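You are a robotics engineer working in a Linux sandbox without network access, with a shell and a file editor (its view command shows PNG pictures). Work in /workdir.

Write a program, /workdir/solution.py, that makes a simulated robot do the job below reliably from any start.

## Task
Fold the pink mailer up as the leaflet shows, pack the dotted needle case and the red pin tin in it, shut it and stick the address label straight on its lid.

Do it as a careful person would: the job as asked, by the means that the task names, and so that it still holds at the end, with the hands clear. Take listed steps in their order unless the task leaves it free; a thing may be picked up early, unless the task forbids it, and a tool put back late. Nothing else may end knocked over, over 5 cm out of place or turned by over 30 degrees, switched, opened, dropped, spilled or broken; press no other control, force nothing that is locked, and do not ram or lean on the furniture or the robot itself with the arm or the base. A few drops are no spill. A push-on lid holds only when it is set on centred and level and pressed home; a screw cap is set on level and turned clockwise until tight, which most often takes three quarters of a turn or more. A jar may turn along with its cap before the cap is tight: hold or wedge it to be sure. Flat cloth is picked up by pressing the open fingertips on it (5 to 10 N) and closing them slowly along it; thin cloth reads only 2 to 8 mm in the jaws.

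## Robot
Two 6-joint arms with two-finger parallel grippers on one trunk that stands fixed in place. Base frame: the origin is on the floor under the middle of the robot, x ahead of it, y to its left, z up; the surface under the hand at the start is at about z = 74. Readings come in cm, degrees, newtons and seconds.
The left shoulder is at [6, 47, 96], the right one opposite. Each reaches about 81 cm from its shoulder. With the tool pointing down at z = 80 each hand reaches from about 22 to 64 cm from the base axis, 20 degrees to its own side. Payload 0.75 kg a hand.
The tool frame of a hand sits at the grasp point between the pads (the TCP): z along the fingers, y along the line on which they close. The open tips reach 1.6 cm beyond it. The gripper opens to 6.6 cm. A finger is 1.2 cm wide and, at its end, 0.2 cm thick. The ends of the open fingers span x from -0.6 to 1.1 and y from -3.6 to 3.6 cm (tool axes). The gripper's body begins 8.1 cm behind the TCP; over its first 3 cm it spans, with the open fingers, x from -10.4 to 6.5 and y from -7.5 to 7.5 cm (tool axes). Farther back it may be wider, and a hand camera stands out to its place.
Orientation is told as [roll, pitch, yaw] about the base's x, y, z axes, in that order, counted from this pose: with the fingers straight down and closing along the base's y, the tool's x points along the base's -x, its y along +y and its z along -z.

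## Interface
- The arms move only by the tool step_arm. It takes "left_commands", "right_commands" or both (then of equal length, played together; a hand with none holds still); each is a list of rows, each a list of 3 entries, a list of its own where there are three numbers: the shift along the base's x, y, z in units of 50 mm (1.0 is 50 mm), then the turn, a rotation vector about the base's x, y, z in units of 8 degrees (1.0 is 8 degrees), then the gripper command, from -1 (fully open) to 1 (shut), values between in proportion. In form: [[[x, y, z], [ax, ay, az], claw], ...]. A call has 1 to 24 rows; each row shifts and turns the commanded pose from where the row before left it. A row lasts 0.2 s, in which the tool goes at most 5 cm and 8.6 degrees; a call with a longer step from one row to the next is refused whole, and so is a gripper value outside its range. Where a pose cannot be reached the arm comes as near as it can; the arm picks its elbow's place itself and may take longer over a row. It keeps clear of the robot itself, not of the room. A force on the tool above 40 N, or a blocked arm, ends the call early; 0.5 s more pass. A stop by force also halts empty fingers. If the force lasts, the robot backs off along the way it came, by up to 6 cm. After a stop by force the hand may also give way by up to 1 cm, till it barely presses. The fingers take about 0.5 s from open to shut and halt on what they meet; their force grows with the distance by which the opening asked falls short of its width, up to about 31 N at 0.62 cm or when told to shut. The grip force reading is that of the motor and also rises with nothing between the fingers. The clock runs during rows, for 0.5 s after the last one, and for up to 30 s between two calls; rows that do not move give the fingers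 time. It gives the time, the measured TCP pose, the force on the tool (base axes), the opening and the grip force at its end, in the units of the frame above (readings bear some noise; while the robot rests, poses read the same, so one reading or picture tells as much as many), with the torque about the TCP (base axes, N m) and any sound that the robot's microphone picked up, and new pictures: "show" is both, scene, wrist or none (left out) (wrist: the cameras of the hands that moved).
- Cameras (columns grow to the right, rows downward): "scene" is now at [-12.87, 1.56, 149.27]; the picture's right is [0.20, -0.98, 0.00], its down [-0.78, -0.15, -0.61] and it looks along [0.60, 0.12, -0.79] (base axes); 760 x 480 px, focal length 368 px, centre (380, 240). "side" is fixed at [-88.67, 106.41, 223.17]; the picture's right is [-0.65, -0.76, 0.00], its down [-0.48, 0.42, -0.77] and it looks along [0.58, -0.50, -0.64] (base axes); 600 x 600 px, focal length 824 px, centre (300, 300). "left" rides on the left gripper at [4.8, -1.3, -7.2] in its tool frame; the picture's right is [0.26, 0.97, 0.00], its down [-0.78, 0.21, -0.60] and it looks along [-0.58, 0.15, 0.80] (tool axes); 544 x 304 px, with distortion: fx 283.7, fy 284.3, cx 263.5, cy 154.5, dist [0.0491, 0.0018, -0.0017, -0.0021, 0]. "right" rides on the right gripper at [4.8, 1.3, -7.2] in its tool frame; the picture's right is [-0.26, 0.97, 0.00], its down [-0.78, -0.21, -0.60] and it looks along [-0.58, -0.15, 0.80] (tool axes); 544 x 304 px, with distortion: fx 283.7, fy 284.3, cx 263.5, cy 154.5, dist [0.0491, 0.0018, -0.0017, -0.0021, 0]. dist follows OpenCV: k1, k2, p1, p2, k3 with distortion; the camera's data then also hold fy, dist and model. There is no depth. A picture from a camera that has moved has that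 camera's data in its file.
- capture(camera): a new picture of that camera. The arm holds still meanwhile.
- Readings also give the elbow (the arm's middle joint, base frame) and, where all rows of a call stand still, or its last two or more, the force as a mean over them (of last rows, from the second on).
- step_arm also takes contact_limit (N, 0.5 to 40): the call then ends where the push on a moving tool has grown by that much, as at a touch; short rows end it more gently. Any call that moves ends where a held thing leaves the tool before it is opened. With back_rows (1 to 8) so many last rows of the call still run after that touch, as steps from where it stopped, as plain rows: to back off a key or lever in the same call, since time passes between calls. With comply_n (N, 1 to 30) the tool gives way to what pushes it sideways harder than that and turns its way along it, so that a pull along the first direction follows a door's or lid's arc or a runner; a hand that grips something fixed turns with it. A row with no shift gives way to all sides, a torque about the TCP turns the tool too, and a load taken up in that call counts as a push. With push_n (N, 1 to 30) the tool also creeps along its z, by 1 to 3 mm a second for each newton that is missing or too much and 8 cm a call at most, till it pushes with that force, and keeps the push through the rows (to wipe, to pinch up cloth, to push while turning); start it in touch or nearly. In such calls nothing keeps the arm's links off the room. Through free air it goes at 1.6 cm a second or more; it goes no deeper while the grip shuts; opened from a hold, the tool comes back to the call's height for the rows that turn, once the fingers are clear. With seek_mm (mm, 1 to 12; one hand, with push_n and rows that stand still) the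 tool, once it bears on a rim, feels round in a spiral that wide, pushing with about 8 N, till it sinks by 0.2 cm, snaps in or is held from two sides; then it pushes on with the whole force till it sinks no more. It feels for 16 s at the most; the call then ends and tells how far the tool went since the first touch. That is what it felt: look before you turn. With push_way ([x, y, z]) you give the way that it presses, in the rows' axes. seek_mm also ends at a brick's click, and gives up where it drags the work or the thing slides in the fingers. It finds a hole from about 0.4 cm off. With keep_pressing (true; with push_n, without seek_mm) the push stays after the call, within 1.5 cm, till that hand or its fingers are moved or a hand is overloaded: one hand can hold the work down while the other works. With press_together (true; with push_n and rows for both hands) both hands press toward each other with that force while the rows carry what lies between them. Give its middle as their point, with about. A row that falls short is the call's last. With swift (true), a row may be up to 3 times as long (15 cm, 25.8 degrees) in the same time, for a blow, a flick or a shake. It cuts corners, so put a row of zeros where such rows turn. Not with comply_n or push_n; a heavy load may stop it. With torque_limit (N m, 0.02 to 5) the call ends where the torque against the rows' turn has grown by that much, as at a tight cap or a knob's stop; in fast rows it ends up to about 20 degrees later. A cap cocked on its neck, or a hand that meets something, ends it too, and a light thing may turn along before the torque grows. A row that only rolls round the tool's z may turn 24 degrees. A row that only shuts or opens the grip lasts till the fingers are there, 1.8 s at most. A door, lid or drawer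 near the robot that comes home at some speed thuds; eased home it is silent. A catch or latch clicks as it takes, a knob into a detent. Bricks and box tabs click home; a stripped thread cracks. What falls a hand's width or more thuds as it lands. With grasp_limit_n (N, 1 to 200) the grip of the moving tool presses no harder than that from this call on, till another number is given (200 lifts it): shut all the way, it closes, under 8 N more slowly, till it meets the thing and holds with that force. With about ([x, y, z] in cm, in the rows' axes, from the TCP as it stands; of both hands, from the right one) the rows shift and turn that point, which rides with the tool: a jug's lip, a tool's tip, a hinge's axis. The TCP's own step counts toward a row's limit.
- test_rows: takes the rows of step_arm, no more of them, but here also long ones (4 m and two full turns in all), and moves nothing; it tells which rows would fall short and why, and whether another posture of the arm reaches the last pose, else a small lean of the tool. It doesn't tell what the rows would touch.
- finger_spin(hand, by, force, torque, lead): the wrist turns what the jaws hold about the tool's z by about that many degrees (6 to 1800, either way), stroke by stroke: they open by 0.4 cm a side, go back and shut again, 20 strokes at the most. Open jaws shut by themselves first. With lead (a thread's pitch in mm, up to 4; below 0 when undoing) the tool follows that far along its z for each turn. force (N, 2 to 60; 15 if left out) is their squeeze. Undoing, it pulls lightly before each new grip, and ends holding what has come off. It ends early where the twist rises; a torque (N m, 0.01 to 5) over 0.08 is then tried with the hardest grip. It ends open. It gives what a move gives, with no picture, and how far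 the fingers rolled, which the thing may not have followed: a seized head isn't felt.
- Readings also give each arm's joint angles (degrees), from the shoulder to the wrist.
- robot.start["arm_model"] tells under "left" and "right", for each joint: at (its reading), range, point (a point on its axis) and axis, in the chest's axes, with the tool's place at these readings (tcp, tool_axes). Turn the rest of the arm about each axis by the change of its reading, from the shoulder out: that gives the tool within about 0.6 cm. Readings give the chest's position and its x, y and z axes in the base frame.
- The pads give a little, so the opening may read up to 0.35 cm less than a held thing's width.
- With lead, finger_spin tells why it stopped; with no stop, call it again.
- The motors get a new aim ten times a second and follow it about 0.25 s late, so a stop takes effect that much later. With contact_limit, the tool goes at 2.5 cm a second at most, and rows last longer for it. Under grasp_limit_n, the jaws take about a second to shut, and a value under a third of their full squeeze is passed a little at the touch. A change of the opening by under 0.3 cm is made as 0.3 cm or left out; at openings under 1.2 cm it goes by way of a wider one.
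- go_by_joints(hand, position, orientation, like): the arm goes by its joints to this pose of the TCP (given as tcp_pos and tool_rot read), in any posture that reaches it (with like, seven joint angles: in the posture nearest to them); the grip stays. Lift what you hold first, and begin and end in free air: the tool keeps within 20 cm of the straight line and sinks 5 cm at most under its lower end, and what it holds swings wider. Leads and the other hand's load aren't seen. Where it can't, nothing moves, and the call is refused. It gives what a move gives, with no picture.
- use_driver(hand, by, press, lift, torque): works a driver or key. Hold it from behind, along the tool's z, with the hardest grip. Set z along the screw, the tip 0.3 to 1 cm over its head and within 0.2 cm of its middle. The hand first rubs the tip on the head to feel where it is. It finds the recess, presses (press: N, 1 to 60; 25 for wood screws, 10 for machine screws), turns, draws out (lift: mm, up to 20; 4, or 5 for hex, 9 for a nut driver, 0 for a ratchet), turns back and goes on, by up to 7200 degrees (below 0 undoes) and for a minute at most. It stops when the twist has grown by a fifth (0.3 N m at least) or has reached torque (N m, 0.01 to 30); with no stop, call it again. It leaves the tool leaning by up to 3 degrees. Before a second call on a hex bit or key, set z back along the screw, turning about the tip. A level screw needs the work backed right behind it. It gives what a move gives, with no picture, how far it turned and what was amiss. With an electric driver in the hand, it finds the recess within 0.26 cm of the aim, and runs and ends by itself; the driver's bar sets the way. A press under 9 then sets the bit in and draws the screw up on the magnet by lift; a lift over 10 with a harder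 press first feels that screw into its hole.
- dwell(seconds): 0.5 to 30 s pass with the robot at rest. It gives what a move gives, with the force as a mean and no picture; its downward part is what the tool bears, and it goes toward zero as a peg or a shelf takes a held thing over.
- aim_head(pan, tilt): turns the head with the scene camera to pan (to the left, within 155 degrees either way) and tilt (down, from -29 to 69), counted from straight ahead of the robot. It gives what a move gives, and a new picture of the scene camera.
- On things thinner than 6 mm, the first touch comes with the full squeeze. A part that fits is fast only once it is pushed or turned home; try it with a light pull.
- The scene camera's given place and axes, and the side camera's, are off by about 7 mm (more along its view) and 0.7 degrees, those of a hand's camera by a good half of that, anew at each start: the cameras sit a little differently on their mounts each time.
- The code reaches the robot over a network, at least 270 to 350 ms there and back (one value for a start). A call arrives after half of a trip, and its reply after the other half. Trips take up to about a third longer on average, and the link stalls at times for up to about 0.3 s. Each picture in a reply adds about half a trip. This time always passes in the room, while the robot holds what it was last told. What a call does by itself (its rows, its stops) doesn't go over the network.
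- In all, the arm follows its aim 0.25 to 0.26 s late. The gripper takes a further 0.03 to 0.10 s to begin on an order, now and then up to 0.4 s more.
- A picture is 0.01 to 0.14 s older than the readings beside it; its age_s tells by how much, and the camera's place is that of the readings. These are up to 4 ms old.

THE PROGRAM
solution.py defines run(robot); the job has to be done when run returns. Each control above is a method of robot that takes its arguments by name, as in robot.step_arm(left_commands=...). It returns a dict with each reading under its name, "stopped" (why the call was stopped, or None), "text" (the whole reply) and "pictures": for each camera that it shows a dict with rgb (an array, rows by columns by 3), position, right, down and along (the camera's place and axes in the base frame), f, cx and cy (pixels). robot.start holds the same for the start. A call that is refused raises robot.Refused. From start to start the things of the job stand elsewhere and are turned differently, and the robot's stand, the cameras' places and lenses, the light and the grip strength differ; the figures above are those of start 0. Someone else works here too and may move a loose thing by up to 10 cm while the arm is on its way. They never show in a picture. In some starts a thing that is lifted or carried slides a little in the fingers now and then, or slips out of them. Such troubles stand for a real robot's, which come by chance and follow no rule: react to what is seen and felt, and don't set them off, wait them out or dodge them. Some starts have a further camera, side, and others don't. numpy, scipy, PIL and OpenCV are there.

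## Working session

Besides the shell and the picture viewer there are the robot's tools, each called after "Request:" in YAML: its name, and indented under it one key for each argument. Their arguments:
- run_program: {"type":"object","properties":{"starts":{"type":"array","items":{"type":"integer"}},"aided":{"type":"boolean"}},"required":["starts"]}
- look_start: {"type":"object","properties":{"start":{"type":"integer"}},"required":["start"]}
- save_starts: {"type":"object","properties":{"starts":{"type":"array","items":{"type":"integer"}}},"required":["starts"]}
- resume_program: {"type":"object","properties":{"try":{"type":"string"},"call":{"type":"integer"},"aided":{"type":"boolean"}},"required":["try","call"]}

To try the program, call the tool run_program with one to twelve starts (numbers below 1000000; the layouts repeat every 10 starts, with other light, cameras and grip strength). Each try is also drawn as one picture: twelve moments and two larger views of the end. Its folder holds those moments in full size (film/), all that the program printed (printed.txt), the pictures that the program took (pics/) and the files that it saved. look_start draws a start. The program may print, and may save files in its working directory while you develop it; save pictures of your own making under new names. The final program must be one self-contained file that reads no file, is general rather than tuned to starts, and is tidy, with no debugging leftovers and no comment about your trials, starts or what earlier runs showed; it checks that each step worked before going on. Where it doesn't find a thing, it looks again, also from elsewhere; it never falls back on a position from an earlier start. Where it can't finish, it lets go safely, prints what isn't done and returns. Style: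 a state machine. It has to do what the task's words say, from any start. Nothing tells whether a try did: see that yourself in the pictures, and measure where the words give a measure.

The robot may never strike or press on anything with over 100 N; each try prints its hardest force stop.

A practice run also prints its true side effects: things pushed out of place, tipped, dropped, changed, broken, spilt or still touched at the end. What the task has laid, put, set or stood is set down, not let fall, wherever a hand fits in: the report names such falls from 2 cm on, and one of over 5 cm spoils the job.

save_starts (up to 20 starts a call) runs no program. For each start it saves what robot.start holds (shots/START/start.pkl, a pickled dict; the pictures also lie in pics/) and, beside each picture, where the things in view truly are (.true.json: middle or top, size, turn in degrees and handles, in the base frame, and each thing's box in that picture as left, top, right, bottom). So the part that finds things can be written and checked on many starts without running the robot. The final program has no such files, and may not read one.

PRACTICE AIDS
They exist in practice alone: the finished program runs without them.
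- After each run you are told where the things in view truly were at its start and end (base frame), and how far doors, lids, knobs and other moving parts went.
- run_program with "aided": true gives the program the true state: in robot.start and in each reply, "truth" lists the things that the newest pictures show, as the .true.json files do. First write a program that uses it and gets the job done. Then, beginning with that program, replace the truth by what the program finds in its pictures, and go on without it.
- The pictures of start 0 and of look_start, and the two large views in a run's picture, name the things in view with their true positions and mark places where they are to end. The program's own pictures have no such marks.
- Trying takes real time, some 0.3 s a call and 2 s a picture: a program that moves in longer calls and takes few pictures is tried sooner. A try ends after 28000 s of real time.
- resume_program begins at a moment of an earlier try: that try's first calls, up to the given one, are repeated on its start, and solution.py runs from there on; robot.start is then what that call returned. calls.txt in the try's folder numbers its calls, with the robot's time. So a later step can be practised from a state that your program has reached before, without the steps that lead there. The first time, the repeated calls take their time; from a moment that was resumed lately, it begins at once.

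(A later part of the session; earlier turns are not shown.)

```bash
cd /workdir; ls dev; wc -l dev/*.py; cat dev/mk.sh; cat dev/da.sh
```

```text
arm.py
at.py
base.py
build.py
bundle.py
cam.py
d.sh
da.sh
dbg.py
dry.py
e1.py
e10.py
e11.py
e12.py
e13.py
e14.py
e15.py
e16.py
e17.py
e18.py
e19.py
e2.py
e20.py
e21.py
e22.py
e23.py
e24.py
e25.py
e26.py
e27.py
e28.py
e3.py
e4.py
e5.py
e6.py
e7.py
e8.py
e9.py
ed.py
fake.py
fitoff.py
fold.py
geo.py
hull.py
job.py
jump.py
kin.py
lg.py
lib0.py
lid.py
lid2d.py
lk.py
lstat.py
mk.sh
model.py
mont.py
o.sh
off.py
pack.py
plan.py
room.py
show.sh
sight.py
st.sh
starts.json
things.py
tr.py
v.sh
   249 dev/arm.py
    26 dev/at.py
    91 dev/base.py
    17 dev/build.py
    89 dev/bundle.py
    24 dev/cam.py
    68 dev/dbg.py
   136 dev/dry.py
    26 dev/e1.py
    19 dev/e10.py
    27 dev/e11.py
    37 dev/e12.py
    27 dev/e13.py
    15 dev/e14.py
    22 dev/e15.py
    44 dev/e16.py
    37 dev/e17.py
    33 dev/e18.py
    32 dev/e19.py
    27 dev/e2.py
    31 dev/e20.py
    37 dev/e21.py
    49 dev/e22.py
    37 dev/e23.py
    72 dev/e24.py
    18 dev/e25.py
    28 dev/e26.py
    23 dev/e27.py
     9 dev/e28.py
    13 dev/e3.py
     8 dev/e4.py
    30 dev/e5.py
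    29 dev/e6.py
    29 dev/e7.py
    23 dev/e8.py
    27 dev/e9.py
     4 dev/ed.py
     2 dev/fake.py
    23 dev/fitoff.py
   509 dev/fold.py
    77 dev/geo.py
    11 dev/hull.py
   337 dev/job.py
    15 dev/jump.py
    26 dev/kin.py
     7 dev/lg.py
   104 dev/lib0.py
   131 dev/lid.py
    50 dev/lid2d.py
    25 dev/lk.py
     8 dev/lstat.py
   128 dev/model.py
    19 dev/mont.py
    24 dev/off.py
   212 dev/pack.py
    39 dev/plan.py
    36 dev/room.py
   314 dev/sight.py
    90 dev/things.py
    12 dev/tr.py
  3712 total
#!/bin/bash
cd /workdir; python3 dev/build.py geo.py arm.py room.py model.py sight.py base.py fold.py lid.py things.py pack.py job.py dbg.py "$@"
#!/bin/bash
# da.sh starts... : parallel dry runs, only layout-dependent warnings
cd /workdir; for s in "$@"; do (OMP_NUM_THREADS=1 OPENBLAS_NUM_THREADS=1 python3 dev/dry.py $s > tmp/dry_$s.txt 2>&1) & done; wait
python3 - "$@" <<'P'
import sys,re
for s in sys.argv[1:]:
    st='';out={}
    print('==',s)
    for l in open(f'/workdir/tmp/dry_{s}.txt'):
        l=l.rstrip()
        if l.startswith('##'): st=' '.join(l.split()[1:-4]).replace('the ','').replace('fold ',''); continue
        if re.match(r'place|END|STOP|.*rror|  File',l): print('  ',l[:150]); continue
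        m=re.match(r'\s+\[(\w+):(\d+)\] (.*)',l)
        if m:
            for w in m.group(3).split('; '):
                k=re.match(r'(hands|[lr] (?:case|tin|feeder|plate|reach|limit|q5|table)) (-?[\d.]+) ?(.*)',w)
                if k and float(k[2])<0.45 and float(k[2])<out.get((st,m[1],k[1]),(9,))[0]: out[st,m[1],k[1]]=(float(k[2]),m[2],re.sub(r'\s+',' ',k[3])[:45])
    for k,v in out.items(): print('    ',*k,*v)
P
```

```bash
cd /workdir; cat dev/job.py
```

```text
# ------------------------------------------------------- the state machine

MIDDLE = vec(35.5, -1.5)                # where both arms reach all round the mailer
EAR_HOLD = ("back ear", -1)


class Job(Packer):
    """Each state does one step, measures the outcome, and tells if it worked."""

    def __init__(self, robot):
        super().__init__(robot)
        self.visits = dict.fromkeys(STATES, 0)
        self.board = None               # the middle of the board, which the flat mailer shows
        self.home = None                # where the mailer is to stand, (place, yaw)
        self.leeway = (3.5, 11)         # how far from there it may get, in cm and degrees
        self.carrying = False           # the left hand holds a thing
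        self.has_label = False          # the right hand holds the label
        self.heard = {}                 # side: the count of clicks before it was first rolled over

    def note_things(self):
        view = self.view("scene")
        self.things = [thing for thing in (spot(name, view, self.level) for name in BERTHS) if thing]

    def get_bearings(self):
        if not self.survey():
            return False
        self.note_things()
        self.blocks = self.blocks[:1]
        label = spot("label", self.view("scene"), self.level + FEEDER) or self.find("label")
        if label is None:
            return False
        self.blocks.append((label.place + (-1.5, -6, -12), label.place + (10.5, 6, 0)))
        self.report("things", label.place, [thing.place for thing in self.things])
        if not self.calibrate():
            return False
        self.board = self.box.at(0, 7.35)
        return True

    def station(self):
        """A pose on the board for the flat mailer, with room for the hands that sweep low beside it; folding turns it square."""
        def cost(place):
            flat = Mailer(place, yaw, np.zeros(len(CREASES)))
            swept = np.array([flat.at(u, v) for u, v in ((-19, 14), (-22, 10), (-24, 6), (-23, 2), (-21, -2))])
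            return (0.03 * abs(place[1] - 2) + crowding(flat.edges()[0], self.blocks, self.things)
                    + 0.2 * crowding(swept, self.blocks, self.things))

        x, least, yaw = max(MIDDLE[0], self.board[0] - 10), self.blocks[1][1][1] + 26, SQUARE + 4
        return min((vec(x, y, self.box.place[2]) for y in least + np.arange(0, 12, 0.5)), key=cost), yaw

    def at_home(self, shift, twist):
        place, yaw = self.home
        return np.linalg.norm((self.box.place - place)[:2]) < shift and abs(wrap(self.box.yaw - yaw)) < twist

    def slide_home(self):
        """Slides the mailer, its front wall standing, to its place if it has got too far from it."""
        for _ in range(2):
            if not self.at_home(*self.leeway):
                self.drag_by_front(self.route(*self.home))
                self.look({"front": (None, 5)})
        return self.at_home(*self.leeway)

    def raised(self, name):
        return self.box.angle[name] + (self.box.angle["rim", name[1]] if name[0] == "inner" else 0) > 11

    def handle(self, stops):
        """The flap by which to drag the flat mailer, the left back ear if that will do, and the hands that lift and take it."""
        options = []
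        for arm, name in ((self.left, EAR_HOLD), (self.left, ("inner", -1)), (self.right, ("inner", 1)),
                          (self.right, ("inner", -1)), (self.left, ("inner", 1)), (self.left, "front"), (self.right, "front")):
            aside = self.free_spot(name)
            lifts = {hand: 5 if self.raised(name) else self.lift_plan(hand, name, aside)[0] for hand in (arm, self.other(arm))}
            lifter, take = max(lifts, key=lifts.get), self.take_plan(arm, name, aside, stops)[0]
            options.append((lifts[lifter] + 2 * take - (name == "front"), name, aside, lifter, arm))
            if options[-1][0] > (7.3 if name == EAR_HOLD else 8.5) or self.at_home(2.5, 8):
                break
        return max(options, key=lambda option: option[0])[1:]

    def place_mailer(self):
        self.home = self.station()
        if self.box.angle[EAR_HOLD] > 25 and self.at_home(2.5, 8):
            return True
        name, aside, lifter, arm = self.handle(self.route(*self.home))
        self.report("place", self.home, lifter.name, arm.name, name)
        if not self.raised(name):
            self.travel({self.other(lifter): self.rest_pose(self.other(lifter))})
            if not self.lift_edge(lifter, name, aside):
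                self.look()
                return False
        self.travel({self.other(arm): self.rest_pose(self.other(arm))})
        _, R, stops = self.take_plan(arm, name, aside, self.route(*self.home))
        taken = self.take_flap(arm, name, aside, R)
        if taken and stops:
            # A side flap straightens out before it pulls the mailer along.
            out, (place, yaw) = outward(self.box, name), stops[-1]
            slack = np.clip((place - self.box.place) @ out, 0, 2.5) * out * (name[0] == "inner")
            self.drag(arm, stops[:-1] + [(place + slack, yaw)])
            self.belief.state[POSE[:3]] -= slack
        self.grip(arm, jaws(4.5))
        self.leave(arm)
        self.look({name: (22, 8), ("outer", name[1]): (8, 6)} if name[0] == "inner" else {name: (43, 8)}, shift=1.5, twist=5)
        return self.box.angle[EAR_HOLD] > 25 and self.at_home(2.5, 8)

    def lift_flaps(self):
        flaps = ((self.right, "front"), (self.right, ("inner", 1)), (self.left, ("inner", -1)))
        self.survey_pose()
        self.note_things()
        for arm, name in flaps:
            if not self.raised(name):
                if not self.lift_edge(arm, name, self.free_spot(name)):
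                    break
                if name != "front":
                    self.travel({arm: self.look_pose(-arm.side)})
        self.look()
        return all(self.raised(name) for _, name in flaps) and self.at_home(*self.leeway)

    def fold_front(self):
        self.bend_front(150)
        self.look({"front": (88, 5), ("front ear", 1): (-22, 6), ("front ear", -1): (-22, 6)})
        return self.box.angle["front"] > 70

    def fold_back(self):
        self.bend_back(162)
        self.home = self.home[0], SQUARE
        self.look({"back": (84, 8), EAR_HOLD: (3, 10), ("back ear", 1): (-3, 4), "lid": (-3, 6), "front": (None, 5)},
                  {"back": (None, 12), EAR_HOLD: (None, 10)}, shift=1.5, twist=6)
        return self.box.angle["back"] > 70

    def fold_ears(self, s):
        ears = [ear for ear in (("back ear", s), ("front ear", s)) if self.box.angle[ear] < 60]
        self.bend_ears(s, ears)
        self.look({"back": (None, 4), "front": (None, 4), ("wing", s): (0, 4)})
        self.belief.expect({ear: (-15, 10) for ear in ears if not self.shown(ear)})
        return all(self.box.angle[ear] > 60 for ear in ears)

    def square_walls(self):
        for wall in ("back", "front"):
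            if self.box.angle[wall] < 83:
                self.square_wall(wall, -1)
        self.look()
        return min(self.box.angle["back"], self.box.angle["front"]) > 76

    def stand_side(self, s):
        flap = ("inner", s)
        if self.raised(flap) or self.lift_edge(self.hand(s), flap, self.free_spot(flap)):
            self.raise_side(s)
            self.look({("outer", s): (42, 6), ("rim", s): (4, 3), flap: (18, 6)}, {("outer", s): (None, 10), flap: (None, 8)})
        else:
            self.look()
        return self.box.angle["outer", s] > 30

    def crease_rim(self, s):
        self.heard.setdefault(s, self.clicks)
        self.press_rim(s)
        self.look({("outer", s): (52, 6), ("rim", s): (48, 6), ("inner", s): (36, 14)}, {("outer", s): (48, 10)})
        return self.box.angle["rim", s] + self.box.angle["inner", s] > 55

    def side_shut(self, s):
        """Looks whether a side wall stands doubled, or has sprung open again."""
        creases = ("outer", s), ("rim", s), ("inner", s)
        walls = {"back": (None, 4), "front": (None, 4)}
        shut = {**walls, **dict(zip(creases, ((90, 2), (79, 2), (101, 2)))), ("back ear", s): (90, 2), ("front ear", s): (90, 2)}
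        curled = {**walls, **dict(zip(creases, ((52, 8), (40, 10), (64, 10))))}
        self.look(*((shut,) if self.clicks > self.heard[s] else (curled, shut)), shift=1.5, twist=5)
        return min(self.box.angle[name] for name in creases) > 70

    def fold_side(self, s):
        for _ in range(2):
            self.roll_side(s)
            if self.side_shut(s):
                return True
        return False

    def latch_side(self, s):
        self.press_rim(s)
        return self.side_shut(s) and self.clicks > self.heard[s]

    def centre_box(self):
        self.home, self.leeway = (vec(max(MIDDLE[0], self.board[0] - 12), MIDDLE[1], self.box.place[2]), SQUARE), (2.4, 7)
        return self.slide_home()

    def outside(self, name):
        """The thing of this name if it is seen outside the box."""
        thing = self.find(name)
        return thing if thing and (np.abs(self.box.local(thing.place)[:2]) > (HALF_U, HALF_V + 1)).any() else None

    def pack(self, name):
        arm, thing = self.left, self.outside(name)
        if thing is None:
            self.look()
            return self.lies_inside(arm, name)
        if not self.pick(arm, thing):
            self.let_go(arm, GAPE, 9)
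            return False
        self.carrying = True
        self.stow(arm, name)
        self.carrying = False
        packed = self.lies_inside(arm, name) or self.outside(name) is None
        self.look()
        return packed

    def fold_wing(self, s):
        if self.hold_side(-s):
            self.bend_wing(s, 130)
            if s > 0 and self.box.angle["tuck"] < 48:
                self.bend_tuck(s, 122)
        self.let_go(self.hand(-s))
        self.look({"lid": (None, 6)})
        return self.box.angle["wing", s] > 55

    def tuck_ready(self):
        return self.box.angle["tuck"] > 48 and self.box.angle["lid"] < 28

    def fold_tuck(self):
        if not self.tuck_ready():
            self.approach({self.left: self.hold_rim(-1)}, {self.left: SHUT}, 6)
            self.press(self.left, 24)
            self.bend_tuck(1, 122)
            self.leave(self.left)
            self.look({"lid": (None, 8)}, {"lid": (15, 12)}, shift=1.5, twist=6)
        return self.tuck_ready()

    def square_wings(self):
        self.squeeze_wings(162)
        self.look({"lid": (None, 8)}, shift=1.5, twist=5)
        return min(self.box.angle["wing", s] for s in (-1, 1)) > 86

    def shut_box(self):
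        self.shut_lid(1)
        self.look({"lid": (88, 5), "tuck": (92, 2)}, {"lid": (52, 8), "tuck": (43, 10)}, shift=1.5, twist=5)
        return self.box.angle["lid"] > 80

    def fetch_label(self):
        if not self.has_label:
            label = self.find("label")
            self.has_label = label is not None and self.take_label(self.right, label)
        return self.has_label

    def stick_label(self):
        laid = self.lay_label(self.right, self.left)
        self.has_label = False
        return laid

    def finish_label(self):
        label = self.smooth_label(self.left, self.right)
        self.look()
        return (label is not None and abs((label.yaw - self.box.yaw) % 180 - 90) < 8
                and self.box.angle["lid"] > 80)

    def get_clear(self):
        """Sets down what the left hand carries, lets go of the mailer and draws both hands up."""
        if self.carrying and self.left.width > 4:
            self.set_aside(self.left)
        self.carrying = False
        for arm in self.arms:
            grip = SHUT if self.has_label and arm is self.right else jaws(arm.width + 1.5)
            tip, R = arm.pose()
            rise = max(self.level + 12 - tip[2], 0)
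            away = tip + min(rise, 6) * unit(Z - 3 * R[:, 2])
            self.insist(arm, Way(push=np.zeros(3)), Way(grip=grip, rows=3), Way(away), Way(vec(*away[:2], tip[2] + rise)))

    def work(self, state="get bearings"):
        """Goes through the states; gives the one that could not be done, or None."""
        stopped = False
        while state:
            step, arguments, onward, back, tries = STATES[state]
            self.visits[state] += 1
            if self.visits[state] > tries:
                break
            self.report("##", state)
            try:
                if stopped:
                    self.get_clear()
                    if self.board is not None and not self.has_label:
                        self.look({name: (None, 8) for name in CREASES}, shift=2, twist=6)
                stopped = False
                if self.box.angle["front"] > 70 and self.box.angle["lid"] < 28:
                    self.slide_home()
                state = onward if step(self, *arguments) else back or state
            except (Stopped, self.robot.Refused) as stop:
                self.report("STOP", stop)
                stopped, state = True, back or state
            except Lost:
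                break
            self.checkpoint(state, stopped)
        return state

    def retire(self):
        """Ends with both hands open, high up and to the sides."""
        self.has_label = False
        for _ in range(3):
            try:
                self.get_clear()
                self.travel({arm: self.rest_pose(arm) for arm in self.arms}, OPEN)
                return
            except (Stopped, self.robot.Refused):
                continue


# state: (step, its arguments, the next state, the state after a failure if not the same, tries)
STATES = {
    "get bearings": (Job.get_bearings, (), "place the mailer", None, 3),
    "place the mailer": (Job.place_mailer, (), "lift the flaps", None, 16),
    "lift the flaps": (Job.lift_flaps, (), "fold the front wall", "place the mailer", 9),
    "fold the front wall": (Job.fold_front, (), "fold the back wall", "lift the flaps", 3),
    "fold the back wall": (Job.fold_back, (), "fold the left ears", None, 3),
    "fold the left ears": (Job.fold_ears, (-1,), "fold the right ears", None, 3),
    "fold the right ears": (Job.fold_ears, (1,), "square the walls", None, 3),
    "square the walls": (Job.square_walls, (), "raise the left side", None, 3),
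    "raise the left side": (Job.stand_side, (-1,), "crease the left rim", None, 4),
    "crease the left rim": (Job.crease_rim, (-1,), "fold the left side", None, 5),
    "fold the left side": (Job.fold_side, (-1,), "latch the left side", "crease the left rim", 4),
    "latch the left side": (Job.latch_side, (-1,), "raise the right side", "fold the left side", 4),
    "raise the right side": (Job.stand_side, (1,), "crease the right rim", None, 4),
    "crease the right rim": (Job.crease_rim, (1,), "fold the right side", None, 5),
    "fold the right side": (Job.fold_side, (1,), "latch the right side", "crease the right rim", 4),
    "latch the right side": (Job.latch_side, (1,), "centre the box", "fold the right side", 4),
    "centre the box": (Job.centre_box, (), "pack the needle case", None, 5),
    "pack the needle case": (Job.pack, ("needle case",), "pack the pin tin", None, 6),
    "pack the pin tin": (Job.pack, ("pin tin",), "fold the left wing", None, 6),
    "fold the left wing": (Job.fold_wing, (-1,), "fold the right wing", None, 3),
    "fold the right wing": (Job.fold_wing, (1,), "fold the tuck", None, 3),
    "fold the tuck": (Job.fold_tuck, (), "square the wings", None, 6),
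    "square the wings": (Job.square_wings, (), "shut the lid", None, 6),
    "shut the lid": (Job.shut_box, (), "fetch the label", "fold the tuck", 3),
    "fetch the label": (Job.fetch_label, (), "stick the label on", None, 4),
    "stick the label on": (Job.stick_label, (), "smooth the label", "fetch the label", 3),
    "smooth the label": (Job.finish_label, (), None, None, 2),
}


def run(robot):
    job = Job(robot)
    stuck = job.work()
    job.retire()
    names = list(STATES)
    print("Not done: " + ", ".join(names[names.index(stuck):]) + "." if stuck else "The mailer is folded, packed, shut and labelled.")
```

```bash
cd /workdir; cat dev/fold.py
```

```text
# ----------------------------------------------------------------- folding

SQUARE = -90                            # the mailer's yaw when its lid points away from the robot


def rest_angle(bend, held=False):
    """Where a crease comes to rest after it has been bent this far, and perhaps held there a while."""
    return (0.625 if held else 0.55) * max(bend - 8, 0)


def across(R, way):
    """The line on which the jaws close, pointing the same way as `way`."""
    return R[:, 1] * np.sign(R[:, 1] @ way)


def outward(box, name):
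    """The way in which a flap points while the mailer lies flat."""
    return box.way(*PANELS[name][2], 0)


def free_edge(box, name, aside):
    """A point on the outer face of a flap's free edge, and the way in which the flap points."""
    _, _, out, outline = PANELS[name]
    u, v = np.multiply(out, np.dot(outline, out).max()) + aside * np.abs(out[::-1])
    return box.at(u, v, -SKIN, name), box.frames[name][0] @ vec(*out, 0)


def stance(box, s, out, ahead, roll):
    """Tool axes for a hand that leans out to side s and towards the front; at roll 0 its camera is on the lid's side."""
    return leaning(box.way(s * np.tan(np.radians(out)), -np.tan(np.radians(ahead)), 1),
                   box.way(-s * sin(roll), cos(roll), 0))


def spring(box, name, rest, stiffness, radius):
    """The force with which a flap must be pushed at this distance from its crease."""
    angle = box.angle[name]
    return stiffness * max(angle - max(rest, rest_angle(angle)), 0) / radius * box.frames[name][0][:, 2]


def against(box, name, u, v, R):
    """Where the shut fingers go to touch a panel's outer face, their tip before the point (u, v)."""
    axes = box.frames[name][0]
    fingers = np.array([(x, y * (0.2 + 0.25 * back), -back) for back in np.arange(0, 6, 0.25) for y in (-1, 1)
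                        for x in np.linspace(-0.6 - 0.42 * back, 0.6 + 0.15 * back, 7)]) @ R.T @ axes
    reach = max(z for x, y, z in fingers if inside_outline(PANELS[name][3], (u + x, v + y)))
    return box.at(u, v, -SKIN - reach, name)


def under_edge(box, name, aside, R, width, out, bite=1.4):
    """Where the hand is when the pad of its outer finger bears a raised flap."""
    edge, way = free_edge(box, name, aside)
    pad = -R[:, 2]
    if way @ out < pad @ out:
        pad = way
    bite = min(bite, (edge[2] - box.place[2] - 0.25) / max(pad[2], 0.01)) if way @ out > 0 else bite
    return edge - bite * pad - across(R, out) * width / 2


class Folder(Base):
    def hand(self, s):
        """The arm on the side of the mailer where u has this sign."""
        return self.right if s > 0 else self.left

    def room(self, arm, tip, R, width=GAPE):
        """How freely a hand stands at a pose: 1 is enough."""
        return min(ease(arm, tip, R) / 5, 2 * clearance(hull(tip, R, width), self.blocks), 1.5)

    def look_pose(self, s):
        return self.box.at(17 * s, -1.5, 10.5), stance(self.box, s, 5, 4, -90)

    def look(self, *outcomes, shift=1.0, twist=4):
        """Draws both hands back and measures the mailer; each outcome is a guess, {crease: (angle, doubt)}."""
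        for attempt in range(3):
            if attempt:
                self.belief.expect(outcomes[0] if outcomes else {})
                self.survey()
            self.travel({self.hand(s): self.look_pose(s) for s in (-1, 1)}, OPEN, show="wrist", grasp_limit_n=200)
            self.views, best, share = [self.view(arm.name) for arm in self.arms], None, 0.0
            for outcome in outcomes or [{}]:
                trial = self.belief.copy()
                trial.expect(outcome)
                trial.loosen(shift, twist)
                found = trial.observe(self.views, (0, -9, 9), 70)
                self.report("  guess", round(found, 2))
                if found > share:
                    best, share = trial, found
                if share > 0.93:
                    break
            if share > FITS:
                self.adopt(best)
                self.report("look", round(share, 2))
                return
        raise Lost

    def shown(self, name):
        """Whether the last look has confirmed the edges of a panel."""
        for view in self.views:
            view.correct(self.belief.state)
        agree, count = self.belief.agreement(self.views, self.box, [NAMES.index(name)])
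        self.report("  shown", name, agree, count)
        return agree >= max(0.45 * count, 5)

    def glance(self, arm):
        """Checks in a hand's picture that the mailer is still about where it was taken to be."""
        before = self.box
        self.belief.loosen(0.7, 2)
        share = self.belief.observe([self.view(arm.name)])
        self.adopt(self.belief)
        self.report("  glance", round(share, 2), self.box.place - before.place, round(self.box.yaw - before.yaw, 1))
        return share > FITS and np.linalg.norm(self.box.place - before.place) < 2.5 and abs(self.box.yaw - before.yaw) < 6

    def approach(self, poses, grips, back=7):
        """Takes hands to {arm: (tip, R)}, the last stretch along their fingers."""
        paths = {arm: arm.swing_to(tip - back * R[:, 2], R) for arm, (tip, R) in poses.items()}
        longest = max(map(len, paths.values()))
        for arm, (tip, R) in poses.items():
            paths[arm][0].grip = grips[arm]
            paths[arm] += [Way()] * (longest - len(paths[arm])) + [Way(tip - 1.5 * R[:, 2], rows=3), Way(tip, rows=3)]
        self.move(paths, step=4.5, swing=8, grasp_limit_n=200)

    def press(self, arm, force=21):
        """Presses down with the fingertips where they stand, until the arm reads this force."""
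        for _ in range(5):
            missing = force - arm.force[2]
            if missing < 3 and arm.push[2]:
                break
            self.go(arm, Way(push=arm.push - np.clip(0.75 * missing, 2, 13) * Z, rows=2), free=False, leading=0)
        self.report("   press", arm.push, arm.force)

    def leave(self, *arms, back=8):
        """Draws hands back along their fingers."""
        self.move({arm: [Way(push=np.zeros(3), rows=2), Way(arm.aimed[0] - back * arm.aimed[1][:, 2])]
                          for arm in arms})

    def let_go(self, arm, width=3.0, back=7):
        self.insist(arm, Way(push=np.zeros(3)), Way(grip=jaws(width), rows=4))
        self.leave(arm, back=back)

    def free_spot(self, flap):
        """The place along a flap's free edge at which to take it: one where no loose thing is in a finger's way."""
        def space(aside):
            finger = self.box.at(flap[1] * (FLAP_U + 1.2), aside)
            return min([np.linalg.norm(finger - thing.place) - thing.radius for thing in self.things] + [2.5]) - 0.1 * abs(aside)

        if flap[0] == "inner":
            return max((0, -1.7, 1.7, -3.3, 3.3), key=space)
        return 3.2 if flap == "front" else 7.1

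    def lift_plan(self, arm, name, aside):
        """The best upright stance and inward tilt for lifting a flat flap, after their score."""
        edge, out = free_edge(self.box, name, aside)[0], outward(self.box, name)
        along, options = np.cross(Z, out), []
        for slant in (0, 0.18, -0.18, 0.36, -0.36):
            for camera in (along, -along):
                R = leaning(Z + slant * along, camera)
                first = self.room(arm, edge - 2.4 * out, turn(7 * along) @ R)
                for tilt in (42, 37, 32, 27):
                    tilted = turn(-tilt * along) @ R
                    free = min(first, self.room(arm, edge - 6.5 * out + 3 * across(tilted, out), tilted), 1)
                    options.append((4 * free + tilt / 42 - (3 if name == "front" else 1.2) * abs(slant)
                                    - 0.001 * np.linalg.norm(rotvec(R @ arm.aimed[1].T)), R, tilt))
                    if free >= min(first, 1):
                        break
        return max(options, key=lambda option: option[0])

    def lift_edge(self, arm, name, aside):
        """Clamps a flat flap between one fingertip at its edge and one pressed on the card, and tips it up."""
        _, upright, tilt = self.lift_plan(arm, name, aside)
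        edge, out = free_edge(self.box, name, aside)[0], outward(self.box, name)
        along = np.cross(Z, out)
        self.report("  lift", name, tilt, round(upright[:, 2] @ along, 2))

        def posed(finger, side, lean, width, **more):
            R = turn(lean * along) @ upright
            return Way(finger - side * across(R, out) * width / 2, R, **more)

        start = posed(edge + 0.6 * out + 5 * Z, 1, 5.5, GAPE)
        self.travel({arm: (start.tip, start.R)}, OPEN, show="wrist")
        if not self.glance(arm):
            return False
        edge = free_edge(self.box, name, aside)[0]
        start = posed(edge + 0.6 * out + 0.6 * Z, 1, 5.5, GAPE)
        self.go(arm, Way(start.tip + 1.5 * Z, rows=2), Way(start.tip, rows=3), grasp_limit_n=200)
        self.go(arm, Way(rows=5), Way(start.tip - 1.3 * out, rows=10), Way(rows=1), free=False,
                push_n=3, push_way=[0, 0, -1])
        tip, R = arm.pose()
        finger = edge - 0.7 * out + (tip + across(R, out) * GAPE / 2 - edge)[2] * Z
        self.belief.state[POSE[:2]] -= 0.9 * out[:2]
        arm.goal = arm.solve(posed(finger, 1, 5.5, GAPE).tip, start.R, arm.goal)[0]
        arm.told = arm.goal + arm.lead
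        steps = [(3.4, GAPE), (2.4, 6.28), (1.3, 5.96)] if name == "front" else [(3.9, GAPE), (2.9, 6.28), (1.9, 5.96), (0.9, 5.64)]
        self.go(arm, posed(finger, 1, *steps[0], push=-10 * Z - 3 * out, rows=4), free=False, leading=0)
        self.press(arm, 24)
        push = arm.push
        self.go(arm, *[posed(finger + 0.115 * max(2.4 - lean, 0) * Z - (GAPE - width) / 4 * out, 1, lean, width,
                             grip=jaws(width), push=push, rows=4) for lean, width in steps[1:]], free=False, leading=0)
        self.grip(arm, SHUT, 6)
        clamped, (tip, R) = arm.width, arm.aimed
        anchor = tip - across(R, out) * clamped / 2
        for leans in (np.linspace(steps[-1][0], -16, 7), np.linspace(-16, -tilt, 7)):
            self.go(arm, *[posed(anchor, -1, lean, clamped - 0.6 * sin(lean) ** 2, push=push, rows=2)
                           for lean in leans[1:]], free=False)
            self.report("   tilt", round(leans[-1]), round(clamped, 2), arm.width, arm.force)
            held = arm.width > clamped - 1.0
            if not held:
                break
        tip, R = arm.aimed
        self.insist(arm, Way(push=0.6 * push), Way(tip + 0.2 * across(R, out), grip=jaws(arm.width + 0.45), rows=2),
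                    Way(anchor + across(R, out) * GAPE / 2 + 0.3 * Z, grip=OPEN, rows=2),
                    Way(tip + out + 3.5 * Z, turn(0.4 * tilt * along) @ R))
        self.belief.expect({name: (rest_angle((1.35 if "ear" in name[0] else 1.0) * tilt) if held else 4, 6)})
        return held

    def route(self, goal, goal_yaw):
        """Poses, (place, yaw), through which the mailer slides to a goal, clear of things."""
        box, twist = self.box, wrap(goal_yaw - self.box.yaw)
        card, stops = box.local(box.edges()[0][::3]), [(box.place, box.yaw)]
        blocks = self.blocks + [(vec(goal[0] + 28, -70, 70), vec(120, 70, 100))]
        shifts = np.array([(x, y, 0) for x in np.arange(-6, 6.1, 0.5) for y in np.arange(-10, 10.1, 0.5)])
        for k in np.linspace(0, 1, max(int(abs(twist) / 12), 3) + 1):
            yaw, places = box.yaw + k * twist, box.place + k * (goal - box.place) + shifts
            cost = (crowding(places[:, None] + card @ turn(Z * yaw).T, blocks, self.things)
                    + 0.004 * (shifts ** 2).sum(1) + 0.004 * ((places - stops[-1][0]) ** 2).sum(1))
            stops.append((places[cost.argmin()], yaw))
        return stops[1:-1] + [(goal, box.yaw + twist)]

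    def carried(self, tip, R, stop):
        """Where a hand that holds the mailer is once the mailer has come to (place, yaw)."""
        Q = turn(Z * (stop[1] - self.box.yaw))
        return stop[0] + Q @ (tip - self.box.place), Q @ R

    def reached(self, arm, tip, R, stops):
        """The first stops of a route, as far as a hand that holds the mailer at this pose can follow it."""
        q = arm.posture(tip, R)[0]
        for k, stop in enumerate(stops):
            pose = self.carried(tip, R, stop)
            q, miss = arm.solve(*pose, q)
            if miss > 0.1 or np.abs(q[:, None] - arm.limits).min() < 2 or clearance(hull(*pose, 1), self.blocks) < 1:
                return stops[:k]
        return stops

    def take_plan(self, arm, name, aside, stops):
        """The best stance for taking a raised flap, after its score, and how much of a route the hand can follow in it."""
        edge, out = free_edge(self.box, name, aside)[0], outward(self.box, name)
        tip, along, options = edge - 2.4 * out + 2 * Z, np.cross(out, Z), []
        for slant in (0, 0.15, -0.15, 0.3, -0.3):
            for camera in (-along, along):
                R = leaning(Z + 0.2 * out + slant * along, camera)
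                part = self.reached(arm, tip - 2 * out, R, stops)
                options.append((min(self.room(arm, tip, R), 1) + len(part) / len(stops) - abs(slant)
                                - 0.001 * np.linalg.norm(rotvec(R @ arm.aimed[1].T)), R, part))
        return max(options, key=lambda option: option[0])

    def hold_plan(self, arm, name, aside, R):
        """Where the other hand holds the mailer down while this one takes a flap."""
        box, holder, options = self.box, self.other(arm), []
        edge, out = free_edge(box, name, aside)[0], outward(box, name)
        body = np.vstack([hull(edge - 2.4 * out - 5 * R[:, 2], R), hull(edge - 2.4 * out, R), hull(edge - 4.4 * out + 2 * Z, R, 1)])
        spots = [(0, 9), (0, 16), (5, 16), (-5, 16)] if name == "front" else [
            (-name[1] * u, v) for u, v in ((5, aside), (7, aside), (7, aside / 2), (5, 0), (7, -3), (1, aside))]
        for rank, (u, v) in enumerate(spots):
            for lean in (-out, holder.side * Y, unit(holder.side * Y - 1.01 * out)):
                for camera in (out, np.cross(out, Z), np.cross(Z, out)):
                    tip, axes = box.at(u, v, SKIN), leaning(Z + 0.47 * lean, camera)
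                    apart = gap(body, np.vstack([hull(tip, axes, 0), hull(tip - 7 * axes[:, 2], axes, 0)]))
                    options.append((min(apart, 4) + 3 * min(self.room(holder, tip, axes, 0), 1) - 0.08 * rank, (tip, axes)))
        return max(options, key=lambda option: option[0])[1]

    def take_flap(self, arm, name, aside, R):
        """Takes a raised flap between the jaws, turning it nearly upright."""
        box, holder, out, ways = self.box, self.other(arm), outward(self.box, name), []
        for k, width in zip(np.linspace(0, 1, 6), (4.5, 4.5, 3.5, 2.5, 1.7, 1.2)):
            angle = box.angle[name] + k * (76 - box.angle[name])
            bent = box.bent({name: angle - 36 * k, ("rim", name[1]): 12 * k, ("outer", name[1]): 24 * k}
                            if name[0] == "inner" else {name: angle})
            ways.append(Way(under_edge(bent, name, aside, R, width, out, 2.2) - 0.15 * out, R, jaws(width), rows=3))
        start = ways[0].tip + 1.1 * out
        self.travel({arm: (start - 5 * R[:, 2], R)}, jaws(4.5))
        self.approach({arm: (start, R), holder: self.hold_plan(arm, name, aside, R)}, {arm: jaws(4.5), holder: SHUT}, 5)
        self.press(holder)
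        self.go(arm, *ways, free=False)
        self.grip(arm, SHUT)
        self.leave(holder, back=7)
        self.travel({holder: (holder.aimed[0] + vec(0, 8 * holder.side, 3), holder.aimed[1])})
        self.travel({holder: self.rest_pose(holder)})
        self.report("  take", arm.width)
        return 0.1 < arm.width < 0.7

    def drag_by_front(self, stops):
        """Takes the upright front wall with the hand that can follow the most of a route, and slides the mailer along it."""
        box, options = self.box, []
        for s in (-1, 1):
            for lean in (10, 25):
                arm, tip, R = self.hand(s), box.at(3.0 * s, -8.4, 0, "front"), stance(box, s, lean, 90 - box.angle["front"], -90)
                part = self.reached(arm, tip, R, stops)
                options.append((min(self.room(arm, tip, R, 3.6), 1) + len(part) / len(stops) - lean / 200, arm, tip, R, part))
        _, arm, tip, R, part = max(options, key=lambda option: option[0])
        self.travel({self.other(arm): self.rest_pose(self.other(arm))})
        self.approach({arm: (tip, R)}, {arm: jaws(3.6)}, 7)
        self.grip(arm, SHUT)
        self.report("  front held", arm.name, arm.width, len(part), len(stops))
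        if part and 0.1 < arm.width < 0.7:
            self.drag(arm, part)
        self.let_go(arm, 3.6)

    def drag(self, arm, stops):
        """Slides the mailer, held by one hand, through these (place, yaw)."""
        tip, R = arm.aimed
        ways = [Way(*self.carried(tip + 0.4 * Z, R, stop)) for stop in stops]
        self.belief.loosen(2, 8)
        self.go(arm, Way(tip + 0.4 * Z, rows=2), *ways, Way(ways[-1].tip - 0.4 * Z, rows=3), step=1.2, swing=4, holding=True)
        self.belief.state[POSE] = *stops[-1][0], wrap(stops[-1][1])

    def bend_front(self, target):
        """Pushes the raised front wall over, so far that it springs back to upright."""
        box, arm, holder, ways = self.box, self.right, self.left, []
        rest = box.angle["front"]
        for angle in np.linspace(rest, target, 14):
            bent = box.bent({"front": angle})
            R = stance(box, 1, 8, np.interp(angle, (25, 110), (7, 25)), -90)
            width = np.interp(angle, (60, 130), (GAPE, 4.5))
            ways.append(Way(under_edge(bent, "front", 2.6, R, width, -box.v), R, jaws(width),
                            spring(bent, "front", rest, 0.67, 4.6) * (0.7, 0.7, 1) + 1.5 * box.v * (angle < 70)
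                            - 0.4 * max(angle - 142, 0) * Z, rows=2))
        hold = box.at(-4.5, 3.2, SKIN), stance(box, -1, 33, -8, 90)
        self.approach({arm: (ways[0].tip - 1.0 * box.v, ways[0].R), holder: hold}, {arm: ways[0].grip, holder: SHUT}, 6)
        self.press(holder, 25)
        for part in (ways[:8], ways[8:] + [Way(rows=24)]):
            self.go(arm, *part, free=False)
            self.report("   front", box.local(arm.tip) - box.local(arm.aimed[0]), arm.force)
        back = [way for way in ways[::-1] if way.tip @ box.v > under_edge(box.bent({"front": 84}), "front", 2.6, way.R, 6, -box.v) @ box.v]
        self.go(arm, *[Way(way.tip, way.R, way.grip) for way in back[1::2] + back[-1:]], Way(back[-1].tip - 0.5 * box.v + 5 * Z))
        self.leave(holder)

    @staticmethod
    def ear_pinch(box):
        """The pose in which the fingers lie along the left back ear, slanted towards the lid."""
        R = box.frames["back ear", -1][0]
        return box.at(-9.8, 8.3, 0, ("back ear", -1)), leaning(R @ vec(-cos(39), sin(39), 0), R[:, 1])

    def bend_back(self, target):
        """Pinches the left back ear and rolls the back wall over the base, which the board holds flat."""
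        box, arm, ear, ways = self.box, self.left, ("back ear", -1), []
        for angle in np.linspace(max(box.angle["back"], 14), target, 15):
            bent = box.bent({"back": angle, ear: np.interp(angle, (14, 90, 160), (43, 0, -35)),
                             "lid": min(0, 1.7 * (152 - angle))})
            ways.append(Way(*self.ear_pinch(bent), push=-np.interp(angle, (60, 150), (0, 9)) * Z, rows=2))
        self.approach({arm: (ways[0].tip, ways[0].R)}, {arm: jaws(3.2)}, 5)
        self.grip(arm, SHUT)
        self.report("  pinch", arm.width)
        if not 0.1 < arm.width < 0.7:
            self.leave(arm)
            return
        for part in (ways[1:8], ways[8:] + [Way(rows=24)]):
            self.go(arm, *part, holding=True)
            self.report("   roll", arm.tip - arm.aimed[0], rotvec(arm.pose()[1] @ arm.aimed[1].T), arm.force, arm.width)
        self.go(arm, *ways[-2:6:-1])
        self.grip(arm, jaws(3.5))
        self.leave(arm, back=6)

    def hold_base(self, s):
        """Where the other hand holds the base down while side s is folded."""
        box = self.box
        return box.at(-3.8 * s, 0.3, SKIN), stance(box, -s, 13, 11, 0)

    def ear_ways(self, ear, target):
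        """A fingertip's path round an ear's hinge, from behind the ear to the target angle."""
        box, (kind, s), ways = self.box, ear, []
        t, rest, wall = (1 if kind == "back ear" else -1), box.angle[ear], PANELS[ear][0]
        stances = np.array(((40, -24, -100), (44, 0, -118), (44, 14, -162)) if t > 0 else
                           ((34, -10, -55), (42, -8, -80), (42, -9, -105)))
        for angle in np.linspace(-26 if t > 0 else -46, target, 15):
            bent = box.bent({ear: angle, wall: box.angle[wall] + np.interp(angle, (80, 140), (0, 7))})
            R = stance(box, s, *[np.interp(angle, (0, 75, 150), column) for column in stances.T])
            radius = np.interp(angle, (30, 85, 135), (3.9, 3.2, 4.0))
            height = np.interp(angle, (10, 85, 150), (1.3, 1.8, 1.1))
            ways.append(Way(against(bent, ear, (EAR_U + radius) * s, (HALF_V + height) * t, R), R,
                            push=0.7 * spring(bent, ear, rest, 0.2, radius) * (1 - (angle > 90) * abs(box.v)), rows=2))
            ways[-1].angle = angle
        return ways[1:] if t < 0 and clearance(hull(ways[0].tip, ways[0].R, 0), self.blocks) < 1.8 else ways

    def bend_ears(self, s, ears):
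        """Pushes ears of one side far into the box, so that they spring back to square."""
        arm, holder = self.hand(s), self.hand(-s)
        for k, ear in enumerate(ears):
            target = 152 if ear[0] == "back ear" else 147
            ways = self.ear_ways(ear, target)
            poses = {arm: (ways[0].tip, ways[0].R), **({} if k else {holder: self.hold_base(s)})}
            self.approach(poses, {arm: SHUT, holder: SHUT}, 8)
            if not k:
                self.press(holder)
            for part in (ways[1:11], ways[11:] + [Way(rows=16)]):
                self.go(arm, *part, free=False)
                self.report("   ear", self.box.local(arm.tip) - self.box.local(arm.aimed[0]), arm.force)
            back = [Way(way.tip, way.R) for way in ways[-2::-1] if way.angle > 70]
            self.go(arm, *back, Way(back[-1].tip - 7 * back[-1].R[:, 2]))
            self.belief.expect({ear: (rest_angle(target, True), 10)})
        self.leave(holder, back=9)

    def raise_side(self, s):
        """Pushes a side flap up from the board until it stands by itself."""
        box, arm, holder, flap, out, ways = self.box, self.hand(s), self.hand(-s), ("inner", s), s * self.box.u, []
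        aside = self.free_spot(flap)
        for k in np.linspace(0, 1, 10):
            bent = box.bent({("outer", s): box.angle["outer", s] * (1 - k) + 88 * k ** 1.2,
                             ("rim", s): box.angle["rim", s] * (1 - k) + 14 * k, flap: box.angle[flap] * (1 - k) + 28 * k})
            R = stance(box, s, np.interp(k, (0.05, 0.45), (8, 26)), 4, 180)
            width = np.interp(k, (0.4, 1), (GAPE, 4.5))
            ways.append(Way(under_edge(bent, flap, np.interp(k, (0.2, 0.6), (aside, 0)), R, width, out, 1.6 + k), R, jaws(width),
                            (1 + k) * bent.frames[flap][0][:, 2] - out * (1 - k), rows=2))
        self.approach({arm: (ways[0].tip + 0.8 * out, ways[0].R), holder: self.hold_base(s)}, {arm: OPEN, holder: SHUT}, 8)
        self.press(holder)
        for part in (ways[:4], ways[4:]):
            self.go(arm, *part, free=False)
            self.report("   raise", box.local(arm.tip) - box.local(arm.aimed[0]), arm.force)
        self.go(arm, *[Way(way.tip, way.R, way.grip) for way in ways[-2:4:-1]], Way(ways[5].tip + 0.5 * out + 6 * Z))
        self.leave(holder, back=9)

    def square_wall(self, wall, s):
        """Pinches an ear of a sagging wall and holds the wall upright by it until the crease has set."""
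        box, arm, ear, ways = self.box, self.hand(s), (wall + " ear", s), []
        t, lean = (1, 26) if wall == "back" else (-1, -12)
        for angle in np.linspace(box.angle[wall], 92, 3):
            bent = box.bent({wall: angle})
            R = bent.frames[ear][0]
            ways.append(Way(bent.at(s * (EAR_U + 3.1), t * (HALF_V + 2.9), 0, ear),
                            leaning(R @ vec(s * sin(lean), t * cos(lean), 0), -s * t * R[:, 0]), push=-1.5 * len(ways) * Z, rows=3))
        self.approach({arm: (ways[0].tip, ways[0].R)}, {arm: jaws(2.6)}, 5)
        self.grip(arm, SHUT)
        if 0.1 < arm.width < 0.7:
            self.go(arm, *ways[1:], Way(rows=18), free=False)
            self.belief.expect({wall: (84, 4)})
        self.report("   wall held", arm.width, box.local(arm.tip) - box.local(arm.aimed[0]), arm.force)
        self.let_go(arm, 2.6, 6)

    def press_rim(self, s):
        """Stands a side wall up and bears on its rim with one fingertip, the other one backing the wall.

        That creases the rim, which is too narrow to give before the inner wall does; or it clicks the tab home.
        """
        box, arm, holder, out = self.box, self.hand(s), self.hand(-s), s * self.box.u

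        def posed(inward, height, lean, roll=-73, push=None, rows=3):
            R = stance(box, s, lean, 21, roll)
            return Way(box.at(s * (HALF_U - inward), 2.2, height) - across(R, box.v) * GAPE / 2, R, OPEN, push, rows)

        ways = [posed(-9.6, 5.6, 3), posed(-5.2, 5.9, 8), posed(-2.3, 6.6, 11, push=-out), posed(-0.7, 6.9, 13, push=-2 * out),
                posed(0.35, 6.8, 14, push=-2 * out), posed(0.35, 6.3, 14, -72, -2 * out - 4 * Z)]
        self.approach({arm: (ways[0].tip, ways[0].R), holder: self.hold_base(s)}, {arm: OPEN, holder: SHUT}, 8)
        self.press(holder)
        self.go(arm, *ways[1:], free=False)
        self.report("   on rim", box.local(arm.tip) - box.local(arm.aimed[0]), arm.force)
        self.press(arm, 14)
        self.go(arm, posed(0.55, 6.1, 12, -70, arm.push - 6 * out - 7 * Z, 5), Way(rows=3), free=False)
        self.report("   broken", box.local(arm.tip) - box.local(arm.aimed[0]), arm.force)
        self.go(arm, posed(0.65, 5.75, -2, -65, arm.push + 6 * out, 8), free=False)
        self.press(arm, 28)
        self.go(arm, Way(rows=14), free=False)
        self.report("   creased", box.local(arm.tip) - box.local(arm.aimed[0]), arm.force)
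        self.insist(arm, Way(push=np.zeros(3), rows=2), posed(0.2, 6.9, 3, -67), posed(-2.5, 7.2, 5, -70), posed(-6, 8.5, 5))
        self.leave(holder, back=9)

    def roll_ways(self, s):
        """The path on which one finger rolls a curled side flap over the ears while the other stands its wall up."""
        box, out, ways = self.box, s * self.box.u, []
        corner = box.at(s * (HALF_U + SKIN), 0, 5.6)
        for inward, height, lean, force in ((-4.8, 6.3, 33, 0), (0, 6.4, 33, 1), (3.6, 6.4, 33, 1), (3.5, 4.9, 27, 2), (3.4, 3.6, 18, 2),
                                            (3.15, 2.5, 6, 1), (2.95, 1.7, -8, 1)):
            R, finger = stance(box, s, lean, np.interp(lean, (5, 25), (28, 6)), 180), box.at(s * (HALF_U - inward), 0, height)
            width = max((corner - finger) @ out / cos(lean), (corner - finger) @ across(R, out)) if inward > 0 else 4.5
            ways.append(Way(finger + across(R, out) * width / 2, R, jaws(width), -force * (Z + out * (lean > 20)), rows=5))
        return ways

    def latch(self, arm, way, out):
        """Squeezes a rolled side shut and strokes it down, which sets its tab into the slot."""
        clicks, width = self.clicks, GAPE * (1 - way.grip) / 2
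        self.go(arm, way, *[Way(way.tip + across(way.R, out) * (width - narrower) / 2, way.R, jaws(narrower), -2 * Z, rows=3)
                            for narrower in np.linspace(width, 1.6, 4)[1:]], free=False, grasp_limit_n=9)
        self.grip(arm, SHUT, 9)
        self.report("   squeezed", arm.width)
        for limit in (9, 16):
            if arm.width > 1.5:
                # The tab has caught on the floor; rocking the hand about the wall's top lifts it on.
                (tip, R), Q = arm.aimed, turn(10 * np.cross(Z, out))
                pivot = tip + across(R, out) * arm.width / 2 - 4.3 * R[:, 2]
                self.go(arm, Way(pivot + Q @ (tip - pivot), Q @ R, rows=6), Way(rows=4), Way(tip, R, rows=5),
                        free=False, grasp_limit_n=limit)
                self.report("   rocked", limit, arm.width)
        for limit, force in ((7, 13), (6, 17), (9, 21)):
            if self.clicks == clicks and arm.width < 1.3:
                self.go(arm, Way(rows=3), Way(push=-force * Z, rows=5), Way(rows=6), free=False, grasp_limit_n=limit)
                self.report("   pressed", limit, self.box.local(arm.tip), arm.width, arm.force)

    def roll_side(self, s):
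        """Rolls a side flap with a creased rim over the ears and into its slot."""
        arm, holder, ways = self.hand(s), self.hand(-s), self.roll_ways(s)
        self.approach({arm: (ways[0].tip, ways[0].R), holder: self.hold_base(s)}, {arm: ways[0].grip, holder: SHUT}, 8)
        self.press(holder)
        for part in (ways[1:3], ways[3:5]):
            self.go(arm, *part, free=False)
            self.report("   over", self.box.local(arm.tip) - self.box.local(arm.aimed[0]), arm.force, arm.width)
        self.leave(holder, back=9)
        self.travel({holder: self.look_pose(-s)}, OPEN)
        self.go(arm, *ways[5:], free=False)
        self.report("   over", self.box.local(arm.tip) - self.box.local(arm.aimed[0]), arm.force, arm.width)
        self.latch(arm, ways[-1], s * self.box.u)
        self.let_go(arm, GAPE, 8)
        self.report("   left")
```

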